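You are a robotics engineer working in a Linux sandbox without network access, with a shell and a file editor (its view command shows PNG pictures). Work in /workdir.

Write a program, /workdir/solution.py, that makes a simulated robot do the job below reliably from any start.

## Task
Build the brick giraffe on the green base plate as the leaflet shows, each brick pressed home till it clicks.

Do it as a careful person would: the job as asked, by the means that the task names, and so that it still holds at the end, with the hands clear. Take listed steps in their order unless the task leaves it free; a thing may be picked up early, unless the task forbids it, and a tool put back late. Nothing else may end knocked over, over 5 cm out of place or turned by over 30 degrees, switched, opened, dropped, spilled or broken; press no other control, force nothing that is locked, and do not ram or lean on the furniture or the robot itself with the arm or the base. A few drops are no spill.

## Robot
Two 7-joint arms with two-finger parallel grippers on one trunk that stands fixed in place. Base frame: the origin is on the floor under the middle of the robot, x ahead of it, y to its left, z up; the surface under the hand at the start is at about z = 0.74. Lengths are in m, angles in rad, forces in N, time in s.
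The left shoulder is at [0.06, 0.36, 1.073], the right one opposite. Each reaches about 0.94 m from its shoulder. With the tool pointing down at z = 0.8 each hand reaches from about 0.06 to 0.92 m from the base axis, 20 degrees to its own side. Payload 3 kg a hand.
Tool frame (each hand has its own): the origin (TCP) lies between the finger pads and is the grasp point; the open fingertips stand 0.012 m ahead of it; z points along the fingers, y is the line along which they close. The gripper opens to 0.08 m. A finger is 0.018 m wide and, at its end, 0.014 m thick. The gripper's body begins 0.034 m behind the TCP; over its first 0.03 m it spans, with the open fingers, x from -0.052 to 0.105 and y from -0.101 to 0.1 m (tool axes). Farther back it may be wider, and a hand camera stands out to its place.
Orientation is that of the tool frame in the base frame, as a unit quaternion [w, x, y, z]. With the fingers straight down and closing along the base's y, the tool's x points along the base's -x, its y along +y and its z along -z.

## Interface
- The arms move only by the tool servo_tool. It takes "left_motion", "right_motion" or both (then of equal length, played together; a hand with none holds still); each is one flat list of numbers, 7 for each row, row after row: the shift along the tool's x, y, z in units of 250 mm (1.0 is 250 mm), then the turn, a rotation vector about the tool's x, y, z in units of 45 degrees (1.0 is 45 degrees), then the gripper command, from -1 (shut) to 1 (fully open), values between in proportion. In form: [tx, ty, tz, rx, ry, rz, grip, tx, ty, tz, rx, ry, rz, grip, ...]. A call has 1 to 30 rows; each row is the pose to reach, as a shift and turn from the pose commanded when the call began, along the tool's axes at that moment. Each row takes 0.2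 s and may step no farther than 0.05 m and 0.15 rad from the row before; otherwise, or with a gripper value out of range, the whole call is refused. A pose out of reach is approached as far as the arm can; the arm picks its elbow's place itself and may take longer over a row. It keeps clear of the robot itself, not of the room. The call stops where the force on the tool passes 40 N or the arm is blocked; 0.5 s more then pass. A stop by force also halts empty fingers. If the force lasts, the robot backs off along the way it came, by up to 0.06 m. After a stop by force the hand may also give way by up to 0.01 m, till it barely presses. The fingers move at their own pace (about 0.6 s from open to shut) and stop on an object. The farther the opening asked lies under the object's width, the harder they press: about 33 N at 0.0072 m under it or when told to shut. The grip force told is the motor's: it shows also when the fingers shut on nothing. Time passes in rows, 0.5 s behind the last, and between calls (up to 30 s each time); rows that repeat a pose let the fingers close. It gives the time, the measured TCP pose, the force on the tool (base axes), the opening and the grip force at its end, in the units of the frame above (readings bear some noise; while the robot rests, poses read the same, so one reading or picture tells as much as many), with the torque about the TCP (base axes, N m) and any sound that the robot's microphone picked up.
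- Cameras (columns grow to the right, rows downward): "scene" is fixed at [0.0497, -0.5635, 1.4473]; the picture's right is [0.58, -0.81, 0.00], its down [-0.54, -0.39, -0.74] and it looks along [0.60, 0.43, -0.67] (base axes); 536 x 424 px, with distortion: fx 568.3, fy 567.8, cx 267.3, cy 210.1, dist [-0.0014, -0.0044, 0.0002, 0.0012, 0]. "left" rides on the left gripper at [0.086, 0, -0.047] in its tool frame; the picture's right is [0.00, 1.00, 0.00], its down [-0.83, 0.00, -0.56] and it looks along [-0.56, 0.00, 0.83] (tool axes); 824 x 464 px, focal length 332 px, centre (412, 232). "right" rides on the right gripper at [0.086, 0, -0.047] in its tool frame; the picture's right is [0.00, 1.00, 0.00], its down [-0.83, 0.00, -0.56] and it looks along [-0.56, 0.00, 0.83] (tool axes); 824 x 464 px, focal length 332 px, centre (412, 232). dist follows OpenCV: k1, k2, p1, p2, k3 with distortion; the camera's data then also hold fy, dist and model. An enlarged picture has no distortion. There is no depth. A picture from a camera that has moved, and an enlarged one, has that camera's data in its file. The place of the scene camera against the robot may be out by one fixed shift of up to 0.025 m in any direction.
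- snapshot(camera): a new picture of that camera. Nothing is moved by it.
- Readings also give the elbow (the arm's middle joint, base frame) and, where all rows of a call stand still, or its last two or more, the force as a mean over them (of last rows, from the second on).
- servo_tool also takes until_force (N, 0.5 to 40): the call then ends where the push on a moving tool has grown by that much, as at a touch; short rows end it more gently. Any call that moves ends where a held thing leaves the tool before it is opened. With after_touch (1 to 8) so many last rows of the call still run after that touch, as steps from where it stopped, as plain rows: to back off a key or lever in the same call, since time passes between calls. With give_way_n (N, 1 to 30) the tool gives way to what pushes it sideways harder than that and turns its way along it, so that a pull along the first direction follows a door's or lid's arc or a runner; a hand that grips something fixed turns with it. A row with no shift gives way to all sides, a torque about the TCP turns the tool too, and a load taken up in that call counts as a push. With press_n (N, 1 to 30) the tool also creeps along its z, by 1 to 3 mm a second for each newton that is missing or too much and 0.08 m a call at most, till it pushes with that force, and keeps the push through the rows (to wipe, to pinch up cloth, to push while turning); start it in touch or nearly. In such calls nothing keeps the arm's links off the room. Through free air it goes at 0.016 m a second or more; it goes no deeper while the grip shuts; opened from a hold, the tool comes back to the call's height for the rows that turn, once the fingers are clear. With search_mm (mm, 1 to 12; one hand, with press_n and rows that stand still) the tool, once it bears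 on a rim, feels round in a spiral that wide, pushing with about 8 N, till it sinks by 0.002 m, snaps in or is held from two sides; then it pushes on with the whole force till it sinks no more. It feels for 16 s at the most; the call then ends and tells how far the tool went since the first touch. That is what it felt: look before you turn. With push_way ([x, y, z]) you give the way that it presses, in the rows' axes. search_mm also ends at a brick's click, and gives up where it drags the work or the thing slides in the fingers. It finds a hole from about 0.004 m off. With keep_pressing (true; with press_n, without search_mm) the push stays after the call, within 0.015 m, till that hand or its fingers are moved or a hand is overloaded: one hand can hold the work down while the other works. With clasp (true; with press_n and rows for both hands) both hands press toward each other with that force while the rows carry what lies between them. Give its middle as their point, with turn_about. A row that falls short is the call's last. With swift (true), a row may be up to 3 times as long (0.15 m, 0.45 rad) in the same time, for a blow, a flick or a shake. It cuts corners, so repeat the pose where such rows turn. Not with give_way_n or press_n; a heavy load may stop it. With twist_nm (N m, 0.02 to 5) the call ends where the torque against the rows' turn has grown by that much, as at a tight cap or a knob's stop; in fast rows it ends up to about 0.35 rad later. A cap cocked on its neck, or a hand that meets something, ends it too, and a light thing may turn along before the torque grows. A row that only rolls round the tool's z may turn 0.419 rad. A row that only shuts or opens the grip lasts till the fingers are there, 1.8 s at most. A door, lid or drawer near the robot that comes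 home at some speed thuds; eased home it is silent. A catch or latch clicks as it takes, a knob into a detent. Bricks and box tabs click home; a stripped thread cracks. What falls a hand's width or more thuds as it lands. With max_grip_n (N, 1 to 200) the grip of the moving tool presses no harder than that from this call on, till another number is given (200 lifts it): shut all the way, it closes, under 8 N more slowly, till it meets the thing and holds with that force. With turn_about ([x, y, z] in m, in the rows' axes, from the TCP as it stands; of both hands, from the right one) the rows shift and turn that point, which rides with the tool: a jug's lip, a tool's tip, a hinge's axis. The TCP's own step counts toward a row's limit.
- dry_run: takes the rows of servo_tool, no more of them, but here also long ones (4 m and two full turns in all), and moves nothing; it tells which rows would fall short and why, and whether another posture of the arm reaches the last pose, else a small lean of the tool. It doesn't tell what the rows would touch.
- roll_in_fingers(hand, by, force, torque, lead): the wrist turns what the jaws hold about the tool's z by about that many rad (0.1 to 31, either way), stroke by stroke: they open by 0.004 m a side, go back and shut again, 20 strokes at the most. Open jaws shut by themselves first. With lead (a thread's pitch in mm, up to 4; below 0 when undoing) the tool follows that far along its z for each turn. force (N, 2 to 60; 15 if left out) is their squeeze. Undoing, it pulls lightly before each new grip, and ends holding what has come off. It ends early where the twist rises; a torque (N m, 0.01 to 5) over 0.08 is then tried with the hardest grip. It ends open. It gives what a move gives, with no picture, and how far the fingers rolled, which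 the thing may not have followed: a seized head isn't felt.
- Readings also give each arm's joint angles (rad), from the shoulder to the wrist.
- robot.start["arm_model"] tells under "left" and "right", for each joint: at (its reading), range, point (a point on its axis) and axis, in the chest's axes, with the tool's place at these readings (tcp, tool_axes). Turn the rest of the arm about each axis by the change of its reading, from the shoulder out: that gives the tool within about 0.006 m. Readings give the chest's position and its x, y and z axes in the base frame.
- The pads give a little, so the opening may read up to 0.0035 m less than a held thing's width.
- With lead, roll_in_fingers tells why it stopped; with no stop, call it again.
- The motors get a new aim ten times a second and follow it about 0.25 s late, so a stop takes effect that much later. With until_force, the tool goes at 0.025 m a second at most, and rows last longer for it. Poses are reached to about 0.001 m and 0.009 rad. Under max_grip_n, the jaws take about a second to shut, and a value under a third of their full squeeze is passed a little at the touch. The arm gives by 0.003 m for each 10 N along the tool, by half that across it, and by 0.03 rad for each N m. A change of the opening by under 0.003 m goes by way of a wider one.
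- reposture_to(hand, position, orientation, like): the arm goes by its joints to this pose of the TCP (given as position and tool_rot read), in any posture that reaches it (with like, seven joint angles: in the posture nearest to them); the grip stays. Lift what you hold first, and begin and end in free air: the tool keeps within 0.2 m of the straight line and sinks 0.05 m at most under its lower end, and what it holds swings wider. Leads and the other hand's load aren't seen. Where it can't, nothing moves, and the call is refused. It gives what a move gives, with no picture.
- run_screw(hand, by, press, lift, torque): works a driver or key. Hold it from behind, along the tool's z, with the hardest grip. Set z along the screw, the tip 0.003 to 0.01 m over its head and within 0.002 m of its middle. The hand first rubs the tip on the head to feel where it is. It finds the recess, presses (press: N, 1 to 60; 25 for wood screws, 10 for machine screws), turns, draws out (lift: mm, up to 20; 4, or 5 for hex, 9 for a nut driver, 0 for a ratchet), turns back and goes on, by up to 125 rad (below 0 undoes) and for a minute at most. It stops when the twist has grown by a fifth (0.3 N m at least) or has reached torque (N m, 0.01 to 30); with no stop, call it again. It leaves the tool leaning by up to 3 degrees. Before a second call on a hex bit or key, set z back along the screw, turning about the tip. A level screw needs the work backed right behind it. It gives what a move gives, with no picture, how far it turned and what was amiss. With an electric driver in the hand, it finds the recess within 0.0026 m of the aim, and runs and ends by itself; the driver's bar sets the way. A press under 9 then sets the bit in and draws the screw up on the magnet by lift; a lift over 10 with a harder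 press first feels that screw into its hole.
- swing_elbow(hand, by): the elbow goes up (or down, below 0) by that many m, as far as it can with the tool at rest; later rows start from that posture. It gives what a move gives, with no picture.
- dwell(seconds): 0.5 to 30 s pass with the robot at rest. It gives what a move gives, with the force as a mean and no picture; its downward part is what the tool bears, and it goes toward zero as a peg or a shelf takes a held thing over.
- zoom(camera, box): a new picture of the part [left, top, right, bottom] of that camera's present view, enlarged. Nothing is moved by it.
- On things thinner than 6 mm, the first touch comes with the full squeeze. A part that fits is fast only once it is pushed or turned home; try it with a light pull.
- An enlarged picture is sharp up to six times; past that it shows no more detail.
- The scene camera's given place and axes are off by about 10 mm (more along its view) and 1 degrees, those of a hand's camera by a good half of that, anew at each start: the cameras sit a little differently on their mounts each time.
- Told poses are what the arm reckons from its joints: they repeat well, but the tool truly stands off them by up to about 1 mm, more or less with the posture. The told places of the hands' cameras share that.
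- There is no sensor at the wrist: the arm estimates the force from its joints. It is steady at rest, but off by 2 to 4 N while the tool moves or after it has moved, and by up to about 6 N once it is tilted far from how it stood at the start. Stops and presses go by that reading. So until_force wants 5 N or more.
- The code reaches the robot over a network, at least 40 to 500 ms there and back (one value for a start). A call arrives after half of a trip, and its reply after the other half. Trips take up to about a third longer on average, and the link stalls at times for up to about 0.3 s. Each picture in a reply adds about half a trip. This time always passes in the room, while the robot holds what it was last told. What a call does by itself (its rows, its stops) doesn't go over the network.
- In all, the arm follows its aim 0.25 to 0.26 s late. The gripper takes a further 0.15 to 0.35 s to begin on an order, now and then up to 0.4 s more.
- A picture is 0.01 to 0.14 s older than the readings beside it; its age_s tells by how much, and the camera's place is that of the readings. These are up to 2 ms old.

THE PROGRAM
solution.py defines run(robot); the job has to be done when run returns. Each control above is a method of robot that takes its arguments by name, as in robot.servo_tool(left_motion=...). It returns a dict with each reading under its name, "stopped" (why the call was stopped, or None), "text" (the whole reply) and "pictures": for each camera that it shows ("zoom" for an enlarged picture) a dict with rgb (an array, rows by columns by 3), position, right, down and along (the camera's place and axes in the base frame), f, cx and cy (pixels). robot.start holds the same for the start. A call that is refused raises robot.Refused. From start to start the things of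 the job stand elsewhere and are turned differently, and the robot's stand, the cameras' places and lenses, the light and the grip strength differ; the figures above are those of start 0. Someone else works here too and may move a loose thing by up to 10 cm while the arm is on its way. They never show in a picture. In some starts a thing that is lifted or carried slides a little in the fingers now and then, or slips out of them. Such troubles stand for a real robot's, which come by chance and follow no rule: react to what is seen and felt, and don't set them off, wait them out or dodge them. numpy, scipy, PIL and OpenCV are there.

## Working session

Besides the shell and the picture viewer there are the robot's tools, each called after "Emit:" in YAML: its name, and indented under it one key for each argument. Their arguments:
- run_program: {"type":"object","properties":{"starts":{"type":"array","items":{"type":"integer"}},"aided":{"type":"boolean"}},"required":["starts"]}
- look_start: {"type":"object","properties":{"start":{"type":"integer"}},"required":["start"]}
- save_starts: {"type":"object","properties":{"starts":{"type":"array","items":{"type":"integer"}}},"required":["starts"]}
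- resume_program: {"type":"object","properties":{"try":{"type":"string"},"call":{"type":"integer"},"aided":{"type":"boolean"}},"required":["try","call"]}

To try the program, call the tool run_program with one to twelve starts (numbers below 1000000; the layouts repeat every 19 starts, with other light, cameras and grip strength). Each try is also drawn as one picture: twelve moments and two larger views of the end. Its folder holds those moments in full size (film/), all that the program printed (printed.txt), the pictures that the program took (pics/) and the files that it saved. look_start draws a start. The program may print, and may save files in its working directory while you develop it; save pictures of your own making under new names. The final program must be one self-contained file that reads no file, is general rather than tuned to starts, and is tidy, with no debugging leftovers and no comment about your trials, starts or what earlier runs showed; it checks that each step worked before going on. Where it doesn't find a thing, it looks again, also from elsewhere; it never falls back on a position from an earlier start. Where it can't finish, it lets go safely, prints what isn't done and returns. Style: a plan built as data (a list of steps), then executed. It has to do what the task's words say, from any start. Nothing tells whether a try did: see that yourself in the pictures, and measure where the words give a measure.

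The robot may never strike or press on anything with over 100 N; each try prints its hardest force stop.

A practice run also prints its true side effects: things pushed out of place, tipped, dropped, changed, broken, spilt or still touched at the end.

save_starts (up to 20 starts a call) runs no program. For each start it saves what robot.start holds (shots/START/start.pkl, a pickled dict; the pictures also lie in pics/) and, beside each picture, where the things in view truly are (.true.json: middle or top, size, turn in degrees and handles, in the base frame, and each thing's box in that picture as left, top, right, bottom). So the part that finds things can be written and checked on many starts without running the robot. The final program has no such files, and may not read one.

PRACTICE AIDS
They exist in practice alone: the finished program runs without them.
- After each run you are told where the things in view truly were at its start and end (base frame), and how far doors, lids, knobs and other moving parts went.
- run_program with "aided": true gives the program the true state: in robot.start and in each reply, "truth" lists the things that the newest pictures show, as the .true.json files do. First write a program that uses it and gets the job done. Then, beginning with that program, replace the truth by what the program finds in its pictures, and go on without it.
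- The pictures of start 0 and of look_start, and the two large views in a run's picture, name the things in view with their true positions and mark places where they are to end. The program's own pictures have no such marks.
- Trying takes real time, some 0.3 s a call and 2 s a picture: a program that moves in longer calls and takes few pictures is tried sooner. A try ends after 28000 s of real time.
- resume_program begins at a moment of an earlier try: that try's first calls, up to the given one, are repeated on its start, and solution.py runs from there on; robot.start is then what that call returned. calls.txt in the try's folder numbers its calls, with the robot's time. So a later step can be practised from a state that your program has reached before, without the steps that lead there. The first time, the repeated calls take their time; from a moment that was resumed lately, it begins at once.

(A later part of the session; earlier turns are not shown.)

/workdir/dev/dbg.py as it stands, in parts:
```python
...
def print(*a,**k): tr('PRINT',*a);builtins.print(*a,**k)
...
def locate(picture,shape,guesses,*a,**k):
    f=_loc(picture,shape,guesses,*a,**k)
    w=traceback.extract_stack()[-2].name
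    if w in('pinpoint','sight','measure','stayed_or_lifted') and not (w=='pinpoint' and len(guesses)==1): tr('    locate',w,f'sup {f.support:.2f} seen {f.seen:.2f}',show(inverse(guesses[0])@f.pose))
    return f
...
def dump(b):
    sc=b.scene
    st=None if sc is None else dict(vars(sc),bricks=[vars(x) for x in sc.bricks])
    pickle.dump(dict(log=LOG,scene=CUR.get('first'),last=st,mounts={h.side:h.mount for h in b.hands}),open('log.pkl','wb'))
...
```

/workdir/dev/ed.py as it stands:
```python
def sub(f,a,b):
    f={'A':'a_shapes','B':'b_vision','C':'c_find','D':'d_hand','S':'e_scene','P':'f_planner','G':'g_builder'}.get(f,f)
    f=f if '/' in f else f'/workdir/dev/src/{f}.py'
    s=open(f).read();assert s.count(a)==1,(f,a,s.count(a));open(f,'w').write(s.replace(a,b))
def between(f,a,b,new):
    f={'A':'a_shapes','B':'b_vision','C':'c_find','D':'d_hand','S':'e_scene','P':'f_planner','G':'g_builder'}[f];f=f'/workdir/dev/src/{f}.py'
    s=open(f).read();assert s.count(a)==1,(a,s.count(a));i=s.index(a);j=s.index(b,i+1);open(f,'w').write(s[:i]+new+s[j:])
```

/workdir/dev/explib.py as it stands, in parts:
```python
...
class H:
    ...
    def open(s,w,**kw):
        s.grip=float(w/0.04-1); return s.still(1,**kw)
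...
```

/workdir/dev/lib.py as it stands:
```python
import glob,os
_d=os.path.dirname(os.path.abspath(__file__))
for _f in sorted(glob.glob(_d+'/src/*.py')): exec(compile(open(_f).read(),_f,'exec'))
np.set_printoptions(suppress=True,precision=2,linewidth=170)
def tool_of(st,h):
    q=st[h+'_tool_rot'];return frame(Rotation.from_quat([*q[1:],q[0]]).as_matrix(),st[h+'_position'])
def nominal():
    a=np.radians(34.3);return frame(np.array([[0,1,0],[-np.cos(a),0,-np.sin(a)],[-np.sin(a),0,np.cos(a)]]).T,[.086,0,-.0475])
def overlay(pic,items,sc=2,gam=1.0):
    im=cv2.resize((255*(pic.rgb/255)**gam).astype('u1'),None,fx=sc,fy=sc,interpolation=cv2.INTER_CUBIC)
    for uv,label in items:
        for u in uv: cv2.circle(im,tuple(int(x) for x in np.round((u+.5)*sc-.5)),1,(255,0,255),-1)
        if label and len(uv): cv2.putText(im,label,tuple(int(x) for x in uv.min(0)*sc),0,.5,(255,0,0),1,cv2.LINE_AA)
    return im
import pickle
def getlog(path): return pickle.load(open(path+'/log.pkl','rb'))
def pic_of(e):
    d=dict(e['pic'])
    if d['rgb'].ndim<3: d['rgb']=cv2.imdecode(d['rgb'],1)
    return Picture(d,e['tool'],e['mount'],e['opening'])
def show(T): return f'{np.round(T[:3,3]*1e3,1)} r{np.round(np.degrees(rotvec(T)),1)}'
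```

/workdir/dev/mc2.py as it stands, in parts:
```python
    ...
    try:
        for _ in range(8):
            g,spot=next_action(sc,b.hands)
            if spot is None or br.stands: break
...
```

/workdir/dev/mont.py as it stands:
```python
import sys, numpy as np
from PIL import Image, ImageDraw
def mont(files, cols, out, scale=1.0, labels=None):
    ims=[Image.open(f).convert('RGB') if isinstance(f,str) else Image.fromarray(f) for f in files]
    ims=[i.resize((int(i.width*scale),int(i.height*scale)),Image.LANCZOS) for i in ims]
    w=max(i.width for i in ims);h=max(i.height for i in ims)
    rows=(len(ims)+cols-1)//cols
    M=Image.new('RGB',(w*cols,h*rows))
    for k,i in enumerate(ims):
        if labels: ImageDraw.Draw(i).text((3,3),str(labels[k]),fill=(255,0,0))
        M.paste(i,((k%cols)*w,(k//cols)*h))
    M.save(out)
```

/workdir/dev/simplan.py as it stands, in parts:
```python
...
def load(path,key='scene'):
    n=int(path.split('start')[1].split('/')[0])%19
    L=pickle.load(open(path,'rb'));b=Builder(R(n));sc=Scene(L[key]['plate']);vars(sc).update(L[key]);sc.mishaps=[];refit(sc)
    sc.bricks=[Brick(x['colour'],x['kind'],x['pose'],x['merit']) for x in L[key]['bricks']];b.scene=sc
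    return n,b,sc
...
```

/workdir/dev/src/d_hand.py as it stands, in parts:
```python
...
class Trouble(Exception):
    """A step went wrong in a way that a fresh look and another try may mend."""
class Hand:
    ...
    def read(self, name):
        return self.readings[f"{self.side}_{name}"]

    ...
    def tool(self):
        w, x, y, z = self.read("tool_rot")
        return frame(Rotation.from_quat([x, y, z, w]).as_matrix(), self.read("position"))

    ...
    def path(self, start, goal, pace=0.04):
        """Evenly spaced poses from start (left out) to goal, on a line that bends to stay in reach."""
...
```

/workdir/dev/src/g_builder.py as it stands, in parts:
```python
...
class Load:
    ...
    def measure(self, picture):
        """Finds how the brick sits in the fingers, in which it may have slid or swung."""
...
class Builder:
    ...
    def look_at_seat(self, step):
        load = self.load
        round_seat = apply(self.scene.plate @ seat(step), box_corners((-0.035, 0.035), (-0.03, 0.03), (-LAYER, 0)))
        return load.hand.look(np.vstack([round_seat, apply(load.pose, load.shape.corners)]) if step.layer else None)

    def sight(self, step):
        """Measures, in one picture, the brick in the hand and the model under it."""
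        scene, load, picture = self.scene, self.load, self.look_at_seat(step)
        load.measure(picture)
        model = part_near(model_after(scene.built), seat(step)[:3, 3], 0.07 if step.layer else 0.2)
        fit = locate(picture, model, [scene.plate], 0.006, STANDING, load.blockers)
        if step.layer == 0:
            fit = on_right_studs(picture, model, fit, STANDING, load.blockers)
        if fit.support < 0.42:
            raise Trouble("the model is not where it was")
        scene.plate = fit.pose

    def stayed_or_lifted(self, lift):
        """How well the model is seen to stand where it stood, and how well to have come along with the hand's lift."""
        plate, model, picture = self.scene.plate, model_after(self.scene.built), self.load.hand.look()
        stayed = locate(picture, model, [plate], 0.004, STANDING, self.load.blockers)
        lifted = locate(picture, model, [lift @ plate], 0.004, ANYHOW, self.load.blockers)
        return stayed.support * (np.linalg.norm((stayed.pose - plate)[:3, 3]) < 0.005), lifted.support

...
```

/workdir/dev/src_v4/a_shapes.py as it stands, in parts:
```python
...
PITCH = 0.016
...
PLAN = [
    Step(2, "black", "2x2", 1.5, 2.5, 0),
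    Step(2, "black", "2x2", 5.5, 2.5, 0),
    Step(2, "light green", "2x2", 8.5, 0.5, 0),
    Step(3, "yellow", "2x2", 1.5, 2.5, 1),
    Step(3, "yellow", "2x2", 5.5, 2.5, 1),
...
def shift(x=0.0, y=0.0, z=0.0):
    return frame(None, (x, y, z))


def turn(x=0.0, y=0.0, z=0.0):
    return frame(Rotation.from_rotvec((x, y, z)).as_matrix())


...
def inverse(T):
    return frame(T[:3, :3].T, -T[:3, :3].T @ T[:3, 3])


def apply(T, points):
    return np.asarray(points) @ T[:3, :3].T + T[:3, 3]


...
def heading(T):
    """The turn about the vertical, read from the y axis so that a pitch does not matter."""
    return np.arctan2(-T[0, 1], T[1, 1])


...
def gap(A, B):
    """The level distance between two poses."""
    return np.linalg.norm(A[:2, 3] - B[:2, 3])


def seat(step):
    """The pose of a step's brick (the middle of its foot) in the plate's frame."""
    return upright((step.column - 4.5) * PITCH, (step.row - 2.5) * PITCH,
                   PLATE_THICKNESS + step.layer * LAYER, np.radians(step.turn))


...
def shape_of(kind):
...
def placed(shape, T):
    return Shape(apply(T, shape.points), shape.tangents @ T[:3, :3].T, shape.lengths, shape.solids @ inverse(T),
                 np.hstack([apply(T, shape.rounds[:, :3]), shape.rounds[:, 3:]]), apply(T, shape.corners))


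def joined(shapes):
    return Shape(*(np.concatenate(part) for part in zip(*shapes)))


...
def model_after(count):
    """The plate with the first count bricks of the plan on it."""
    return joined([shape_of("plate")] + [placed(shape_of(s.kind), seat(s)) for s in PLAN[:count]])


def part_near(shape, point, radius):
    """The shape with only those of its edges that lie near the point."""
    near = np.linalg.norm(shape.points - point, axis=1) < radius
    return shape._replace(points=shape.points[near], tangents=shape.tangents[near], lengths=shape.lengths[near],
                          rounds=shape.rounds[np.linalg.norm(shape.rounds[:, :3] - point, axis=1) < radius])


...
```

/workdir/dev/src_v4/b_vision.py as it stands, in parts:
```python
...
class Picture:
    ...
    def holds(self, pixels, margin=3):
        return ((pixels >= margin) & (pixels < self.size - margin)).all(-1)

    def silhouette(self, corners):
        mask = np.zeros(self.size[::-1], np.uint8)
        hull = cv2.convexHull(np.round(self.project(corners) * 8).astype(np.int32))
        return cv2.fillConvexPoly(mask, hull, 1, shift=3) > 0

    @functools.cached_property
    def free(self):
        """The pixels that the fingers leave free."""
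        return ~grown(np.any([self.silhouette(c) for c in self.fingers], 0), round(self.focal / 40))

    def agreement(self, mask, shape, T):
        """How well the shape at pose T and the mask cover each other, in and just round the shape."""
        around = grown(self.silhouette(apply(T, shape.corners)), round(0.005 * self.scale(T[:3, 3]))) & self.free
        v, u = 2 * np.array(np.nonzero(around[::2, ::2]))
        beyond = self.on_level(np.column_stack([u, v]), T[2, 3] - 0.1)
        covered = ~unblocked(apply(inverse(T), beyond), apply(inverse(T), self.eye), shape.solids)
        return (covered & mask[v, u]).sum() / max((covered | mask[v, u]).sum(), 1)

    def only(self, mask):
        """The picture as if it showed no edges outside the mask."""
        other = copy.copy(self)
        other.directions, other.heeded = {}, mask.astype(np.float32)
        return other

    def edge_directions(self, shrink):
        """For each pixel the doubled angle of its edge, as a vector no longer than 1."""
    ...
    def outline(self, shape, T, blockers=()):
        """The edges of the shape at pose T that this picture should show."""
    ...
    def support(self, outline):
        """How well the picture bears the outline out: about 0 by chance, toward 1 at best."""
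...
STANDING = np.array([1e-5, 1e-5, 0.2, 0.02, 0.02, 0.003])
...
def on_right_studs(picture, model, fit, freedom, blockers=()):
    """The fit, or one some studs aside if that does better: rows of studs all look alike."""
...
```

View /workdir/runs/021_start70/film.png

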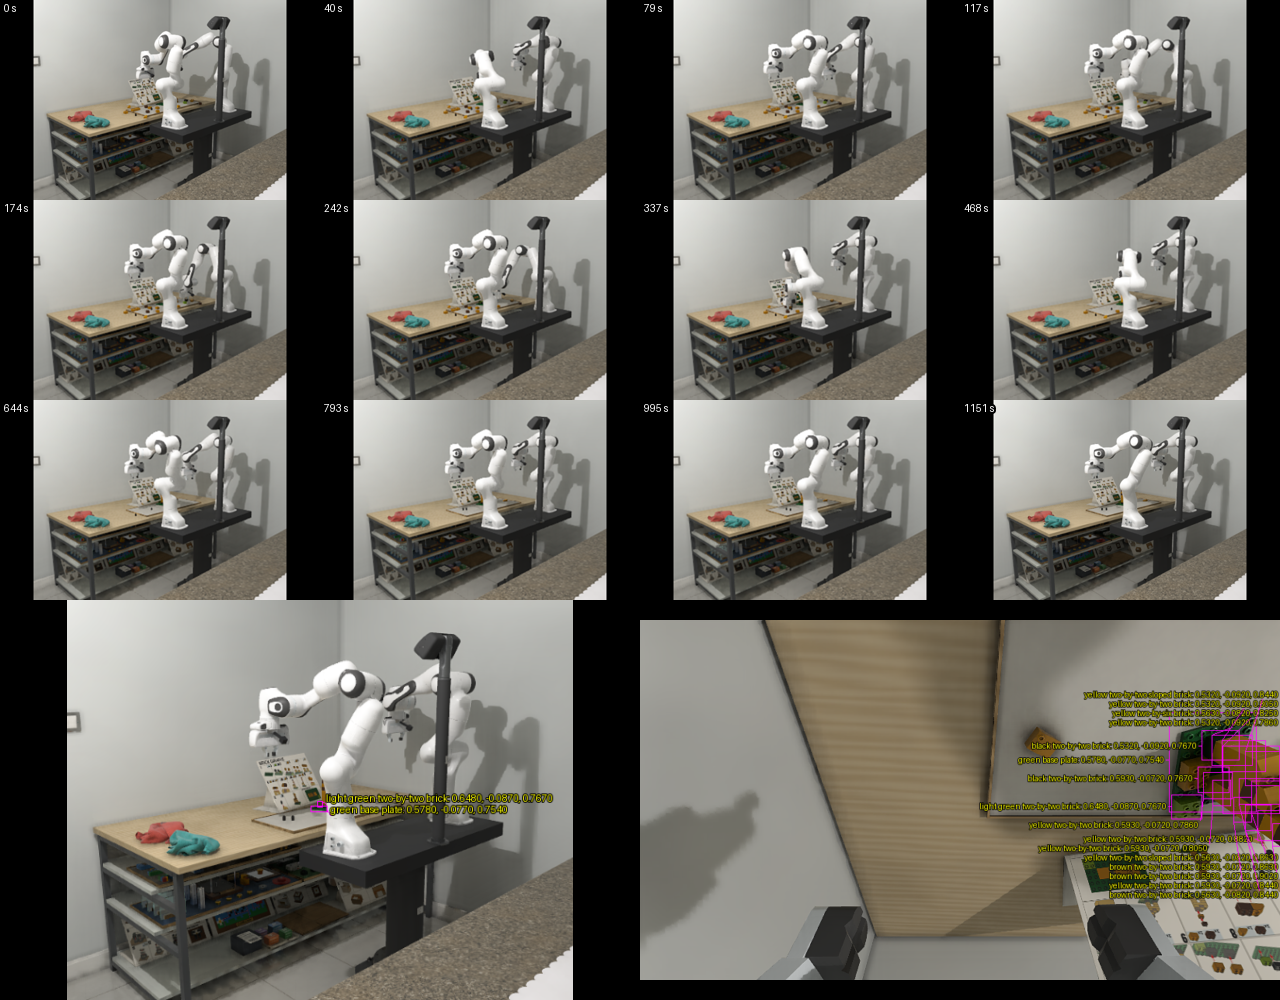

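```bash
cd /workdir && awk '$1>=115 && $1<=190' runs/021_start66/trace.txt | grep -E "look|locate sight|-> sight|pick |PRINT" | sed 's/  */ /g' | cut -c1-130; grep -n -A26 "^def on_right_studs" dev/src/*.py | cut -d- -f3- ; grep -n -A24 "^def find_plate" dev/src/*.py | cut -d- -f3-; grep -n -A22 "def note_plate" dev/src/*.py | cut -d- -f3-; cat dev/v.py | head -20
```

```text
 115.8 look 14 left f=332
 115.8 pick left black 2x2 [ 474.6 -166.8 748.6] h29.6 tilt0.0 up 1.00 grip [ 0. 0. 18.5] h-0.0 tilt0.0 open 0.045 cost 0.25
 121.3 look 15 left f=538
 129.1 look 16 left f=332
 129.1 locate sight sup 0.48 seen 1.96 [1.7 0.2 0.5] r[-0. 0. 4.1]
 129.1 -> sight plate [586.1 -15. 749.1] h-84.6 tilt0.0 grip [-0.5 -0.2 17.3] h-0.1 tilt0.2
 143.3 pick left black 2x2 [ 563.4 -166.6 748.6] h62.0 tilt0.0 up 1.00 grip [ 0. 0. 18.5] h-0.0 tilt0.0 open 0.045 cost 0.23
 147.3 look 17 left f=547
 154.8 look 18 left f=332
 154.8 locate sight sup 0.86 seen 2.63 [-0.4 -0.1 -0. ] r[ 0. 0. -0.1]
 154.8 -> sight plate [585.9 -14.6 749.1] h-84.7 tilt0.0 grip [ 0.5 -0.1 17.4] h0.6 tilt0.3
 166.8 pick left light green 2x2 [ 467.4 -107.2 748.6] h45.1 tilt0.0 up 1.00 grip [ 0. 0. 18.5] h-0.0 tilt0.0 open 0.045 cost 0.15
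 170.0 look 19 left f=521
 177.6 look 20 left f=332
 177.6 locate sight sup 0.74 seen 1.88 [-0.1 0.3 -0.3] r[-0. 0. 0.3]
 177.6 -> sight plate [586.3 -14.4 748.8] h-84.4 tilt0.0 grip [ 0.3 -0.2 17.2] h0.3 tilt0.5
 189.2 pick left yellow 2x2 [659.3 -18.4 748.6] h6.5 tilt0.0 up 1.00 grip [ 0. 0. 18.5] h-90.0 tilt0.0 open 0.046 cost 0.16
dev/src/b_vision.py:203:def on_right_studs(picture, model, fit, freedom, blockers=()):
    """The fit, or one some studs aside if that does better: rows of studs all look alike."""
    for _ in range(4):
        poses = [fit.pose @ shift(x * PITCH, y * PITCH) for x, y in ((1, 0), (-1, 0), (0, 1), (0, -1))]
        pose = max(poses, key=lambda T: picture.support(picture.outline(model, T, blockers)))
        other = refine(picture, model, pose, freedom, blockers)
        if other.support <= fit.support:
            break
        fit = other
    return fit


def with_lean(picture, kind, fit, blockers=()):
    """The fit of a brick, or a clearly better one in which it leans, as on an edge."""
    if fit.support > CONVINCING:
        return fit
    centre = shift(*apply(fit.pose, centre_of(kind)))
    guesses = [centre @ turn(lean * np.cos(a), lean * np.sin(a)) @ inverse(centre) @ fit.pose
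               for lean, count in ((0, 1), (0.17, 6), (0.35, 12)) for a in np.arange(count) * 2 * np.pi / count]
    leaning = locate(picture, shape_of(kind), guesses, 0.008, ANYHOW, blockers, tries=4)
    return leaning if leaning.support > fit.support + 0.08 else fit


def turned(T, angles):
    return [frame((turn(z=a) @ T)[:3, :3], T[:3, 3]) for a in angles]


dev/src/c_find.py:140:def find_plate(picture, masks, floor, model):
    """The fit of the plate, with what is built on it, to the picture's green, or None."""
    fits = []
    for pixels in blobs(grown(tidy(masks["green"]), 2))[:3]:
        patch = picture.on_level(pixels, floor + PLATE_THICKNESS)[:, :2]
        middle, sides, angle = cv2.minAreaRect(patch.astype(np.float32))
        if 0.13 < max(sides) < 0.22 and 0.07 < min(sides) < 0.14:
            guess = upright(*middle, floor, np.radians(angle + 90 * (sides[0] < sides[1])))
            angles = [a + half for a in np.radians(np.arange(-4.5, 5, 1.5)) for half in (0, np.pi)]
            fit = locate(picture, model, turned(guess, angles), 0.012, LYING)
            fits.append(on_right_studs(picture, model, fit, LYING))
    fits = [fit for fit in fits if fit.support > 0.4]
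    return max(fits, key=merit_of) if fits else None


def find_tray(pictures, masks, plate):
    """The pose of the middle of the tray's floor and its half sides, or None."""
    floor, border = plate[2, 3], []
    for picture, mask in zip(pictures, masks):
        patches = [(picture.on_level(p[::5], floor), p) for p in blobs(tidy(mask["grey"]))[:6]]
        near = [(np.linalg.norm(points - plate[:3, 3], axis=1) < 0.14).sum() for points, _ in patches]
        if not near or max(near) < 100:
            continue
        pixels = patches[np.argmax(near)][1]
        inside = np.zeros_like(mask["grey"])
dev/src/e_scene.py:93:    def note_plate(self, views):
        """Follows the plate if the pictures, with their masks, show that it has been moved."""
        model = model_after(self.built)
        fits = [find_plate(*view, self.floor, model) for view in views
                if view[0].holds(view[0].project(self.plate[:3, 3]), 0)]
        if any(fits):
            pose = max(filter(None, fits), key=merit_of).pose
            if self.built == 0 and pose[:3, 0] @ self.plate[:3, 0] < 0:
                pose = pose @ turn(z=np.pi)
            if gap(pose, self.plate) > 0.003 or abs(wrap(heading(pose) - heading(self.plate))) > 0.03:
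                self.plate = pose
        self.plate = upright(*self.plate[:2, 3], self.floor, heading(self.plate))

    def note_bricks(self, picture, masks, focus=None):
        """Takes in the loose bricks of a picture; of two views of one brick the better counts."""
        for brick in find_bricks(picture, masks, self.floors, self.model(), focus):
            if unblocked(brick.centre[None], picture.eye, solid(self.leaflet)[None])[0]:
                brick.pose = self.grounded(picture, brick.kind or "2x2", brick.pose)
                twins = [b for b in self.bricks if one_and_the_same(b, brick)]
                if all(brick.merit > b.merit for b in twins):
                    self.bricks = [b for b in self.bricks if b not in twins] + [brick]

    def model(self):
import sys;sys.path.insert(0,'dev')
from lib import *
from mont import mont
# usage: v.py scale gamma run:idx ...
sc=float(sys.argv[1]);gam=float(sys.argv[2]);ims=[];cache={}
for a in sys.argv[3:]:
    r,k=a.split(':');L=cache.setdefault(r,None) or getlog('runs/'+r);cache[r]=L
    for i in k.split(','):
        e=L['log'][int(i)];p=pic_of(e);im=(255*(p.rgb/255)**gam).astype('u1')
        im=cv2.resize(im,(824,464));cv2.putText(im,f'{r}:{i} {e["where"][-1]}',(5,20),0,.7,(255,0,0),2);ims.append(im)
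mont(ims,2 if len(ims)<5 else 3,'dev/m1.png',sc)
```

```bash
cd /workdir && python3 dev/v.py 0.7 0.8 021_start66:16,18; grep -n -A32 "^def locate" dev/src/b_vision.py | cut -d- -f2- | cut -c1-150; grep -n -A14 "def support" dev/src/b_vision.py | cut -d- -f2-; grep -h "locate sight" runs/0{14,17,21}_*/trace.txt | awk '{print int($5*20)/20}' | sort -n | uniq -c | tr '\n' ' '
```

```text
195:def locate(picture, shape, guesses, radius, freedom=STANDING, blockers=(), tries=2):
    """The best fit of the shape within the radius round any of the guessed poses."""
    matches = sorted((match(picture, shape, T, radius, blockers) for T in guesses), key=lambda m: -m[0])
    fits = [refine(picture, shape, match(picture, shape, T, 0.003, blockers)[1], freedom, blockers)
            for _, T in matches[:tries]]
    return max(fits, key=merit_of)


def on_right_studs(picture, model, fit, freedom, blockers=()):
    """The fit, or one some studs aside if that does better: rows of studs all look alike."""
    for _ in range(4):
        poses = [fit.pose @ shift(x * PITCH, y * PITCH) for x, y in ((1, 0), (-1, 0), (0, 1), (0, -1))]
        pose = max(poses, key=lambda T: picture.support(picture.outline(model, T, blockers)))
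        other = refine(picture, model, pose, freedom, blockers)
        if other.support <= fit.support:
            break
        fit = other
    return fit


def with_lean(picture, kind, fit, blockers=()):
    """The fit of a brick, or a clearly better one in which it leans, as on an edge."""
    if fit.support > CONVINCING:
        return fit
    centre = shift(*apply(fit.pose, centre_of(kind)))
    guesses = [centre @ turn(lean * np.cos(a), lean * np.sin(a)) @ inverse(centre) @ fit.pose
               for lean, count in ((0, 1), (0.17, 6), (0.35, 12)) for a in np.arange(count) * 2 * np.pi / count]
    leaning = locate(picture, shape_of(kind), guesses, 0.008, ANYHOW, blockers, tries=4)
    return leaning if leaning.support > fit.support + 0.08 else fit


def turned(T, angles):
    return [frame((turn(z=a) @ T)[:3, :3], T[:3, 3]) for a in angles]
110:    def support(self, outline):
        """How well the picture bears the outline out: about 0 by chance, toward 1 at best."""
        if len(outline.pixels) < 10:
            return 0.0
        shrink = self.shrink_for(outline.points.mean(0), 4000)
        grid = ((outline.pixels[:, None] + 0.5) / shrink - 0.5).astype(np.float32)
        found = cv2.remap(self.edge_directions(shrink), grid, None, cv2.INTER_LINEAR)[:, 0]
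        return float(np.average((found * doubled(outline.normals)).sum(1), weights=outline.lengths + 1e-9))

    def shrink_for(self, point, scale):
        return max(1, round(self.scale(point) / scale))


def grown(mask, radius):
    disc = cv2.getStructuringElement(cv2.MORPH_ELLIPSE, (2 * radius + 1, 2 * radius + 1))
      5 0.1       1 0.45      17 0.6      26 0.65      58 0.7     142 0.75     280 0.8     161 0.85      16 0.9 
```

View /workdir/dev/m1.png

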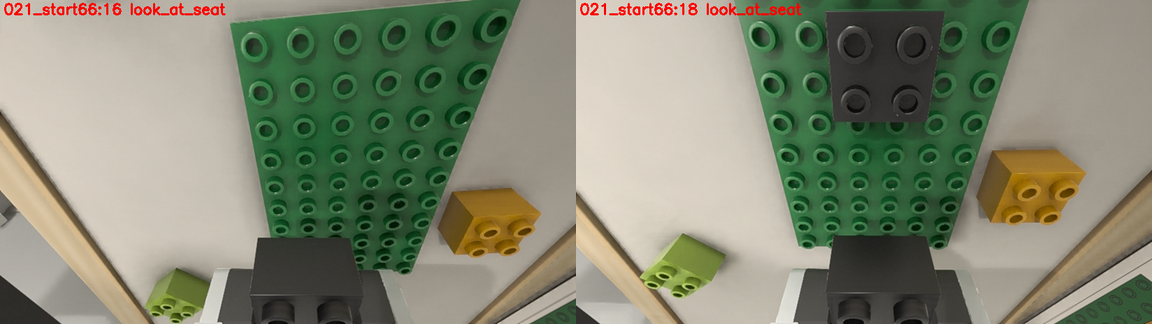

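```bash
cd /workdir && cat dev/lib.py | head -20; cat > dev/t41.py <<'EOF'
import sys;sys.path.insert(0,'dev')
from lib import *
rng=np.random.default_rng(int(sys.argv[1]));out=[]
for r in sys.argv[2:]:
    L=getlog('runs/'+r)
    for e in L['log']:
        if e['where'][-2:]!=['sight','look_at_seat'] or e['scene']['built']>8: continue
        b=e['scene']['built'];step=PLAN[b];p=pic_of(e);bl=[placed(shape_of(e['load'][0]),p.tool@e['load'][1]).solids]
        model=part_near(model_after(b),seat(step)[:3,3],0.07 if step.layer else 0.2)
        bricks=joined([placed(shape_of(s.kind),seat(s)) for s in PLAN[:b]]) if b else None
        for k in range(9 if b==0 else 3):
            a=rng.uniform(0,7);d=rng.uniform(0.012,0.1)*(k>0)
            prior=shift(d*np.cos(a),d*np.sin(a))@e['scene']['plate']@turn(z=rng.uniform(-.06,.06)*(k>0))
            f=locate(p,model,[prior],0.006,STANDING,bl)
            if k==0: true=f.pose
            moved=gap(on_right_studs(p,model,f,STANDING,bl).pose,f.pose)>0.005 if f.support>0.4 else True
            near=p.support(p.outline(part_near(model,seat(step)[:3,3],0.025),f.pose,bl))
            out.append((b,k,gap(f.pose,true)<0.002,f.support,moved,near))
pickle.dump(out,open(f'dev/t41_{sys.argv[1]}.pkl','wb'))
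EOF
(timeout 550 python3 dev/t41.py 1 021_start57 021_start58 021_start59 021_start60 021_start61 017_start43 017_start45 017_start46 & timeout 550 python3 dev/t41.py 2 021_start63 021_start67 021_start70 021_start75 017_start47 017_start49 017_start50 017_start52; wait); cat > dev/t42.py <<'EOF'
import pickle,numpy as np
o=np.array(sum([pickle.load(open(f'/workdir/dev/t41_{k}.pkl','rb')) for k in (1,2)],[]),float)
for b in range(9):
    g=o[(o[:,0]==b)&(o[:,1]==0)];w=o[(o[:,0]==b)&(o[:,2]==0)];a=w[(w[:,3]>0.42)&(w[:,4]==0)]
    print(b,f'good n{len(g)} min sup {g[:,3].min():.2f} near {g[:,5].min():.2f} moved {int(g[:,4].sum())} | wrong n{len(w)} over .42: {(w[:,3]>.42).sum()} max {w[:,3].max():.2f}; not moved on:',np.round(a[:,[3,5]],2).tolist())
EOF
python3 dev/t42.py
```

```text
import glob,os
_d=os.path.dirname(os.path.abspath(__file__))
for _f in sorted(glob.glob(_d+'/src/*.py')): exec(compile(open(_f).read(),_f,'exec'))
np.set_printoptions(suppress=True,precision=2,linewidth=170)
def tool_of(st,h):
    q=st[h+'_tool_rot'];return frame(Rotation.from_quat([*q[1:],q[0]]).as_matrix(),st[h+'_position'])
def nominal():
    a=np.radians(34.3);return frame(np.array([[0,1,0],[-np.cos(a),0,-np.sin(a)],[-np.sin(a),0,np.cos(a)]]).T,[.086,0,-.0475])
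def overlay(pic,items,sc=2,gam=1.0):
    im=cv2.resize((255*(pic.rgb/255)**gam).astype('u1'),None,fx=sc,fy=sc,interpolation=cv2.INTER_CUBIC)
    for uv,label in items:
        for u in uv: cv2.circle(im,tuple(int(x) for x in np.round((u+.5)*sc-.5)),1,(255,0,255),-1)
        if label and len(uv): cv2.putText(im,label,tuple(int(x) for x in uv.min(0)*sc),0,.5,(255,0,0),1,cv2.LINE_AA)
    return im
import pickle
def getlog(path): return pickle.load(open(path+'/log.pkl','rb'))
def pic_of(e):
    d=dict(e['pic'])
    if d['rgb'].ndim<3: d['rgb']=cv2.imdecode(d['rgb'],1)
    return Picture(d,e['tool'],e['mount'],e['opening'])
0 good n17 min sup 0.84 near 0.85 moved 0 | wrong n136 over .42: 70 max 0.87; not moved on: []
1 good n16 min sup 0.77 near 0.81 moved 0 | wrong n32 over .42: 6 max 0.68; not moved on: []
2 good n18 min sup 0.77 near 0.76 moved 0 | wrong n36 over .42: 6 max 0.62; not moved on: []
3 good n20 min sup 0.78 near 0.68 moved 0 | wrong n40 over .42: 7 max 0.67; not moved on: [[0.54, 0.0], [0.67, 0.0]]
4 good n17 min sup 0.80 near 0.70 moved 0 | wrong n34 over .42: 2 max 0.58; not moved on: []
5 good n17 min sup 0.80 near 0.81 moved 0 | wrong n34 over .42: 3 max 0.51; not moved on: []
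6 good n20 min sup 0.77 near 0.83 moved 0 | wrong n40 over .42: 0 max 0.38; not moved on: []
7 good n16 min sup 0.73 near 0.00 moved 0 | wrong n32 over .42: 0 max 0.30; not moved on: []
8 good n19 min sup 0.73 near 0.74 moved 0 | wrong n38 over .42: 2 max 0.70; not moved on: []
```

```bash
cd /workdir/dev && cat > e.py <<'EOF'
from ed import *
between('A','''@functools.cache
def model_after(count):''','''def part_near(''','''@functools.cache
def bricks_after(count):
    """The first count bricks of the plan, each on its seat."""
    return joined([placed(shape_of(s.kind), seat(s)) for s in PLAN[:count]])


@functools.cache
def model_after(count):
    """The plate with the first count bricks of the plan on it."""
    return joined([shape_of("plate"), bricks_after(count)]) if count else shape_of("plate")


''')
sub('B','''    for _ in range(4):
        poses = [fit.pose @ shift(x * PITCH''','''    for _ in range(8):
        poses = [fit.pose @ shift(x * PITCH''')
between('G','''    def sight(self, step):''','''    def stayed_or_lifted''','''    def sight(self, step):
        """Measures, in one picture, the brick in the hand and the model under it. As the studs of a
        plate that has been moved may fit as well, the plate's rim or the bricks on it must bear the fit out."""
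        scene, load, picture = self.scene, self.load, self.look_at_seat(step)
        load.measure(picture)
        point = seat(step)[:3, 3]
        model = part_near(model_after(scene.built), point, 0.07 if step.layer else 0.2)
        fit = locate(picture, model, [scene.plate], 0.006, STANDING, load.blockers)
        if step.layer:
            bricks = part_near(bricks_after(scene.built), point, 0.07)
            borne_out = picture.support(picture.outline(bricks, fit.pose, load.blockers)) > 0.42
        else:
            borne_out = gap(on_right_studs(picture, model, fit, STANDING, load.blockers).pose, fit.pose) < PITCH / 2
        if fit.support < 0.42 or not borne_out:
            raise Trouble("the model is not where it was")
        scene.plate = fit.pose

''')
EOF
python3 e.py && cd .. && python3 - <<'EOF'
s=open('dev/t41.py').read()
s=s.replace("near=p.support(p.outline(part_near(model,seat(step)[:3,3],0.025),f.pose,bl))","near=p.support(p.outline(part_near(bricks,seat(step)[:3,3],0.07),f.pose,bl)) if b else 1")
s=s.replace("if f.support>0.4 else True","if f.support>0.4 and b<3 else (b<3)").replace("range(9 if b==0 else 3)","range(14 if b==0 else 6)").replace(">8: continue",">9: continue")
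open('dev/t41.py','w').write(s)
s=open('dev/t42.py').read().replace("(w[:,4]==0)]","(w[:,4]==0)&((w[:,5]>0.3)|(b<3))]").replace("range(9)","range(10)")
open('dev/t42.py','w').write(s)
EOF
(timeout 570 python3 dev/t41.py 1 021_start57 021_start58 021_start59 021_start60 021_start61 017_start43 017_start45 017_start46 & timeout 570 python3 dev/t41.py 2 021_start63 021_start67 021_start70 021_start75 017_start47 017_start49 017_start50 017_start52; wait); python3 dev/t42.py
```

```text
0 good n17 min sup 0.84 near 0.85 moved 0 | wrong n136 over .42: 70 max 0.87; not moved on: []
1 good n16 min sup 0.77 near 0.81 moved 0 | wrong n32 over .42: 6 max 0.68; not moved on: []
2 good n18 min sup 0.77 near 0.76 moved 0 | wrong n36 over .42: 6 max 0.62; not moved on: []
3 good n20 min sup 0.78 near 0.68 moved 0 | wrong n40 over .42: 7 max 0.67; not moved on: []
4 good n17 min sup 0.80 near 0.70 moved 0 | wrong n34 over .42: 2 max 0.58; not moved on: []
5 good n17 min sup 0.80 near 0.81 moved 0 | wrong n34 over .42: 3 max 0.51; not moved on: []
6 good n20 min sup 0.77 near 0.83 moved 0 | wrong n40 over .42: 0 max 0.38; not moved on: []
7 good n16 min sup 0.73 near 0.00 moved 0 | wrong n32 over .42: 0 max 0.30; not moved on: []
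8 good n19 min sup 0.73 near 0.74 moved 0 | wrong n38 over .42: 2 max 0.70; not moved on: []Traceback (most recent call last):
  File "/workdir/dev/t42.py", line 5, in <module>
    print(b,f'good n{len(g)} min sup {g[:,3].min():.2f} near {g[:,5].min():.2f} moved {int(g[:,4].sum())} | wrong n{len(w)} over .42: {(w[:,3]>.42).sum()} max {w[:,3].max():.2f}; not moved on:',np.round(a[:,[3,5]],2).tolist())
                                      ~~~~~~~~~~^^
    return umr_minimum(a, axis, None, out, keepdims, initial, where)
ValueError: zero-size array to reduction operation minimum which has no identity
```

```bash
cd /workdir && cat dev/src/f_planner.py; python3 - <<'EOF'
import sys;sys.path.insert(0,'dev')
from lib import *
L=getlog('runs/021_start70');s=L['last']
print('plate',s['plate'][:3,3],np.degrees(heading(s['plate'])),'tray',s['tray'][:3,3],np.degrees(heading(s['tray'])))
for b in s['bricks']: print(b['kind'],b['pose'][:3,3]*1e3,b['pose'][:3,:3].round(2).tolist(),b.get('merit'))
print('in plate frame',[apply(inverse(s['plate']),b['pose'][:3,3])*1e3 for b in s['bricks']],len(L['log']))
EOF
```

```text
# ------------------------------------------------------------------------------- choosing grasps

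GRIP_HEIGHT = 0.0185
HOVER = 0.04

# The tool's pose in a brick's frame, the brick's width between the fingers, how awkward that is,
# and the pose over the ground in which the brick is let go again.
Grip = namedtuple("Grip", "pose width cost rest")
# A grip on a brick that is first turned into itself (spin), and the opening on the way down.
Grasp = namedtuple("Grasp", "hand brick spin grip opening cost")


def usable(kind, proposals):
    """Those of the (pose, cost, rest) proposals in which the brick fits in the hand, as grips; a
    rest is raised a little where the hand would otherwise touch the ground."""
    found = []
    for pose, cost, rest in proposals:
        local = apply(inverse(pose), cover_of(kind, False))
        width = 2 * abs(local[abs(local[:, 0]) < 0.02, 1]).max()
        drop = max(0.0005 - apply(rest @ pose, front_corners(hand_boxes(width, width + 0.012)))[:, 2].min(), 0)
        if width < WIDE_OPEN - 0.014 and local[:, 2].min() > -0.029 and drop < 0.035:
            found.append(Grip(pose, width, cost + 50 * drop, shift(z=drop) @ rest))
    return found


def grips(kind, quarter_turns, offsets, lifts, pitches=(0,)):
    """Grips on a standing brick; the offsets, of which the first is best, run along the fingers' width."""
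    return usable(kind, [
        (turn(z=k * np.pi / 2) @ shift(x * (1 if k < 2 else -1), 0, GRIP_HEIGHT + lift) @ turn(y=pitch) @ DOWN,
         abs(pitch) + 40 * lift + (lift < 0) + 20 * abs(x - offsets[0]), np.eye(4))
        for pitch, lift, x, k in product(pitches, lifts, offsets, quarter_turns)])


@functools.cache
def pressing_grips(step):
    return grips(step.kind, (0, 1, 2, 3) if step.kind in ("2x2", "horn") else (0, 2), [step.grip], (0, 0.003))


@functools.cache
def carrying_grips(kind):
    """Grips that may also be off centre, lengthwise, high (beside the rim) or pitched (far away)."""
    lifts, pitches, asides = (0, 0.004, 0.008), (0, -0.2, 0.2, -0.37, 0.37, 0.55, 0.7), (0, -0.009, 0.009)
    if "slope" in kind:
        back = -half_size(kind)[0]
        by_the_lip = [grip for lift, pitch in ((-0.004, 0), (-0.003, 0.2), (-0.002, 0.37), (-0.001, 0.55))
                      for grip in grips(kind, (1, 3), asides, (lift,), {pitch, -pitch})]
        return grips(kind, (0, 2), (back + 0.012, back + 0.005), lifts, pitches) + by_the_lip
    offsets = {"2x6": (0, -0.02, 0.02, -0.036, 0.036), "horn": (0,)}.get(kind, asides)
    return grips(kind, (0, 1) if kind == "2x3" else (0,), offsets, lifts, pitches)


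def tips(kind, attitude):
    """The turns about y that make a brick so turned topple toward its foot when let go, with their cost."""
    angles = np.arange(0, np.pi, 0.035)
    corners = apply(attitude, shape_of(kind).corners - centre_of(kind))
    heights = (np.outer(np.sin(angles), corners[:, 0]) - np.outer(np.cos(angles), corners[:, 2])).max(1)
    sunk = np.maximum.accumulate(heights) - heights
    for depth, cost in ((0.0014, 0), (0.0005, 0.4)):
        past = (sunk > depth).argmax()
        rest = angles[past + (np.diff(heights[past:], append=1) > 0).argmax()]
        gain = (turn(y=rest) @ attitude)[2, 2] - attitude[2, 2]
        if past and gain > (-0.1 if kind == "2x6" else 0.3):
            yield angles[past], cost + 1.5 * (gain < 0.3)


def grip_heights(corners):
    return {0.0175, *(max(0.0175, corners[:, 2].max() - depth) for depth in (0, 0.008))}


def tumbling_grips(brick):
    """Grips across a level axis of a fallen brick, about which the wrist then tips it over."""
    kind, proposals = brick.kind, []
    for axis in np.vstack([np.eye(3), -np.eye(3)]):
        across = brick.pose[:3, :3] @ axis
        if abs(across[2]) > 0.4 or (axis[2] and kind != "2x6"):
            continue
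        ahead = np.cross(across, [0, 0, 1]) / np.linalg.norm(across[:2])
        attitude = frame(np.array([ahead, across, np.cross(ahead, across)]) @ brick.pose[:3, :3])
        lying = resting(kind, attitude)
        corners = apply(lying, shape_of(kind).corners)
        offsets = (0,) if "slope" in kind and axis[0] else (0, min(corners[:, 0].min() + 0.012, -0.005))
        for angle, cost in tips(kind, attitude):
            rest = resting(kind, turn(y=angle) @ attitude)
            proposals += [(inverse(lying) @ shift(x, 0, z) @ turn(y=pitch) @ turn(z=half) @ DOWN,
                           cost - 0.4 * pitch - 10 * x, rest) for x, z, pitch, half
                          in product(offsets, grip_heights(corners), np.arange(-0.9, 0.1, 0.15), (0, np.pi))]
    return usable(kind, proposals)


def rough_grips(brick):
    """Grips from any side, whichever way the brick lies, that only serve to get it into the open."""
    lying = resting(brick.kind, frame(brick.pose[:3, :3]))
    heights = grip_heights(apply(lying, shape_of(brick.kind).corners))
    return usable(brick.kind, [
        (inverse(lying) @ turn(z=yaw) @ shift(back * np.sign(pitch), 0, z) @ turn(y=pitch) @ DOWN,
         4 + 0.5 * abs(pitch) + 40 * back + 0.5 * abs(np.sin(2 * (yaw - heading(lying)))), lying)
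        for yaw, pitch, back, z in product(heading(lying) + np.arange(24) * np.pi / 12,
                                           (0.1, 0.4, 0.55, -0.4, -0.75, -1.0), (0, 0.011), heights)])


def awkwardness(hand, T):
    """Grows toward the ends of the arm's reach and of the wrist's range."""
    return 6 * max(hand.stretch(T) - 0.64, 0) + 0.3 * max(abs(hand.wrist_angle(T)) - 1.6, 0)


def spins_of(kind):
    return [turn(z=a) for a in np.arange(0, 6.2, np.pi / 6 if kind == "horn" else symmetry(kind))]


def grasps(scene, hands, brick, choices, obstacles, spins=(np.eye(4),)):
    """The ways to take the brick with one of the grips, the more promising first."""
    options, top = [], brick.centre + box_corners((-0.01, 0.01), (-0.01, 0.01), (0.01,))
    for hand in hands:
        if scene.open_to(hand, brick.pose):
            options += [Grasp(hand, brick, spin, grip, None, grip.cost + awkwardness(hand, T))
                        for grip in choices for spin in spins if hand.reaches(T := brick.pose @ spin @ grip.pose)]
    for grasp in sorted(options, key=lambda option: option.cost):
        T, width = brick.pose @ grasp.spin @ grasp.grip.pose, grasp.grip.width
        for spare in (0.014, 0.007):
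            room = scene.room(grasp.hand, T, hand_boxes(width, width + spare), obstacles)
            if room and not scene.went_wrong_at(T):
                tightness = 60 * max(0.003 - room, 0) + 40 * (0.014 - spare)
                hidden = 1 - scene.in_view(grasp.hand, shift(z=0.03) @ T, top)
                yield grasp._replace(opening=width + spare, cost=grasp.cost + tightness + hidden)
                break


def fits(scene, hand, pose, grip, obstacles):
    """Whether the hand can bring a brick to the pose and open there."""
    T, width = pose @ grip.pose, grip.width
    return (hand.reaches(T) and hand.reaches(shift(z=HOVER) @ T) and scene.open_to(hand, T)
            and scene.room(hand, T, hand_boxes(width, width + 0.012), obstacles) > 0)


def building_grasps(scene, hands, brick, index):
    """The grasps with which a hand can both take the brick and press it on, as that step of the plan."""
    step, obstacles = PLAN[index], scene.obstacles([brick], index)
    goal = scene.plate @ seat(step)
    studs = apply(goal, grid(half_size(step.kind) / 2, 0.005, 1))
    for hand in hands if brick.stands else ():
        choices = [grip._replace(cost=grip.cost + awkwardness(hand, goal @ grip.pose)
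                                 + 1 - scene.in_view(hand, shift(z=HOVER) @ goal @ grip.pose, studs, index))
                   for grip in pressing_grips(step) if fits(scene, hand, goal, grip, obstacles)]
        for grasp in grasps(scene, [hand], brick, choices, obstacles, spins_of(step.kind)):
            start, end = brick.pose @ grasp.spin @ grasp.grip.pose, goal @ grasp.grip.pose
            twist = abs(hand.twist_between(hand.tool, start)) + abs(hand.twist_between(start, end))
            waiting = hand.tool[2, 3] > 1.07
            yield grasp._replace(cost=grasp.cost + 0.04 * twist + 0.2 * waiting + gap(start, end))


def carrying_grasps(scene, hands, brick, built=None, without=(), roughly=False, count=4):
    """The few best grasps that only have to lift the brick, or to tip a fallen one; the best first."""
    obstacles = scene.obstacles([brick, *without], built)
    if brick.stands and not roughly:
        found = grasps(scene, hands, brick, carrying_grips(brick.kind), obstacles, spins_of(brick.kind))
    else:
        found = grasps(scene, hands, brick, (rough_grips if roughly else tumbling_grips)(brick), obstacles)
    return sorted(islice(found, count), key=lambda grasp: grasp.cost)


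def free_spots(scene, hand, brick, grip, for_long):
    """Poses on the tray where the hand can let the brick go: near the plate or, if it is to lie
    there for long, on the hand's own side and clear of the giraffe to come."""
    level = grip.rest[2, 2] > 0.995
    obstacles = scene.obstacles([brick], len(PLAN) if for_long and level else None)
    nearest, spots = cKDTree(obstacles[:, :2]).query, apply(scene.tray, grid(scene.tray_half - 0.03, 0, 0.015))
    wish = scene.plate[:3, 3] + for_long * np.array([-0.05, 0.28 * hand.sign, 0])
    spots = spots[np.argsort(np.linalg.norm(spots - wish, axis=1))]
    for need in (0.015,) if level else (0.035, 0.018):
        for spot in spots[nearest(spots[:, :2])[0] > need + 0.007]:
            for angle in (0, 0.7, -0.7, 1.4, -1.4, 2.1, -2.1):
                yaw = hand.bearing(shift(*spot)) - hand.sign * WRIST_MIDDLE + angle - heading(grip.rest @ grip.pose)
                pose = upright(*spot, yaw) @ grip.rest
                if (nearest(apply(pose, cover_of(brick.kind, level))[:, :2])[0].min() > need
                        and not scene.went_wrong_at(pose @ grip.pose) and fits(scene, hand, pose, grip, obstacles)):
                    yield pose


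def handy(scene, hands, brick):
    """Whether the brick can be built in from where it lies, however late that may be."""
    steps = [k for k, step in enumerate(PLAN) if (step.colour, step.kind) == (brick.colour, brick.kind)]
    return any(building_grasps(scene, hands, brick, steps[-1]))


def endangered(scene, hands, brick, next_brick):
    """Whether building the next brick in would make it harder to get at this one."""
    now = carrying_grasps(scene, hands, brick)
    later = carrying_grasps(scene, hands, brick, scene.built + 1, [next_brick])
    return bool(now) and (not later or later[0].cost > now[0].cost + 0.15)


def surely(test, brick, spot):
    """Whether the test holds for the brick at the spot, even if it comes to lie a little off it."""
    for x, y, angle in ((0, 0, 0), (0.003, 0, 0.04), (-0.003, 0, -0.04), (0, 0.003, -0.04), (0, -0.003, 0.04)):
        with brick.supposed_at(shift(x, y) @ turned(spot, [angle])[0]):
            if not test():
                return False
    return True


def righting(scene, hands, brick, spots):
    """A grasp and a free spot with which a fallen brick is tipped toward its foot, or None; spots
    remembers, for each way of letting go, the spot that was found."""
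    for grasp in carrying_grasps(scene, hands, brick, count=24):
        way = grasp.hand, *np.round((grasp.grip.rest @ grasp.grip.pose)[2], 2)
        if way not in spots or spots[way] is not None:
            spots[way] = next(free_spots(scene, grasp.hand, brick, grasp.grip, True), None)
            if spots[way] is not None:
                return grasp, spots[way]
    return None


def better_place(scene, hands, brick, needed):
    """A grasp and a free spot for the brick, from which it can be built in if it is needed now; or None."""
    spots, on_plate = {}, over(scene.plate, "plate", brick.centre, 0.02)
    if not brick.stands and (found := righting(scene, hands, brick, spots)):
        return found
    roughly = not (brick.stands and carrying_grasps(scene, hands, brick))
    for_long = roughly or not needed

    def serves():
        if not roughly:
            return for_long or any(building_grasps(scene, hands, brick, scene.built))
        return carrying_grasps(scene, hands, brick) if brick.stands or on_plate else righting(scene, hands, brick, spots)

    options = [grasp for hand in hands for grasp in carrying_grasps(scene, [hand], brick, roughly=roughly)[:2]]
    for grasp in sorted(options, key=lambda option: option.cost):
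        for spot in islice(free_spots(scene, grasp.hand, brick, grasp.grip, for_long), 40 if roughly else 300):
            if gap(spot, brick.pose) >= brick.stands * (0.08 if for_long else 0.02) and surely(serves, brick, spot):
                return grasp, spot
    return None


def in_the_way(scene, hands, wanted):
    """The other bricks, by how likely they keep the hands from a wanted one or from setting it down."""
    places = [scene.plate] if any(carrying_grasps(scene, hands, b) for b in wanted) else [b.pose for b in wanted]
    others = [b for b in scene.bricks if b.kind and b not in wanted and b.laid_at != scene.built]
    return sorted(others, key=lambda b: min(gap(b.pose, place) for place in places))[:5]


def next_action(scene, hands):
    """The grasp to make next and the spot to let that brick go at; with no spot it is built in."""
    step = PLAN[scene.built]
    known = [b for b in scene.bricks if b.kind]
    wanted = sorted((b for b in known if (b.colour, b.kind) == (step.colour, step.kind)), key=lambda b: gap(b.pose, scene.plate))
    if not wanted:
        raise Trouble(f"no {step.colour} {step.kind} is to be seen")
    strays = [b for b in known if scene.astray(b)]
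    awkward = [b for b in known if b.stands and not handy(scene, hands, b)]
    direct = min((grasp for brick in wanted for grasp in building_grasps(scene, hands, brick, scene.built)),
                 key=lambda grasp: grasp.cost - 0.5 * (grasp.brick in awkward) - 5 * (grasp.brick in strays), default=None)
    if direct:
        to_move = [b for b in awkward if b.laid_at != scene.built and endangered(scene, hands, b, direct.brick)]
    else:
        to_move = wanted + in_the_way(scene, hands, wanted)
    for brick in strays + to_move:
        if not (direct and brick is direct.brick):
            if found := better_place(scene, hands, brick, not direct and brick in wanted):
                return found
    if direct:
        return direct, None
    scene.mishaps = []
    raise Trouble(f"no {step.colour} {step.kind} can be taken")
plate [ 0.58 -0.08  0.75] 18.232246011503456 tray [ 0.53 -0.05  0.75] -0.0
None [440.92 718.04 739.88] [[1.0, 0.0, 0.0], [0.0, 1.0, 0.0], [0.0, 0.0, 1.0]] 0.0
None [398.21 719.81 739.88] [[1.0, 0.0, 0.0], [0.0, 1.0, 0.0], [0.0, 0.0, 1.0]] 0.0
horn [532.69 208.66 748.88] [[1.0, 0.0, -0.0], [-0.0, 1.0, 0.0], [0.0, -0.0, 1.0]] 0.059570584167207126
2x3 slope [ 533.01 -360.45  748.88] [[0.5, -0.87, -0.0], [0.87, 0.5, -0.0], [0.0, -0.0, 1.0]] 0.14147581559365285
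2x3 [ 579.51 -110.21  759.68] [[0.95, -0.3, 0.0], [0.3, 0.95, -0.0], [0.0, 0.0, 1.0]] 0.15260641718879833
horn [562.32 238.48 748.88] [[0.28, 0.96, 0.0], [-0.96, 0.28, 0.0], [0.0, 0.0, 1.0]] 0.0
in plate frame [array([119.91, 798.23,  -9.  ]), array([ 79.89, 813.28,  -9.  ]), array([ 47.71, 285.72,   0.  ]), array([-130.05, -254.92,    0.  ]), array([ -7.59, -31.8 ,  10.8 ]), array([ 85.17, 304.77,   0.  ])] 95
```

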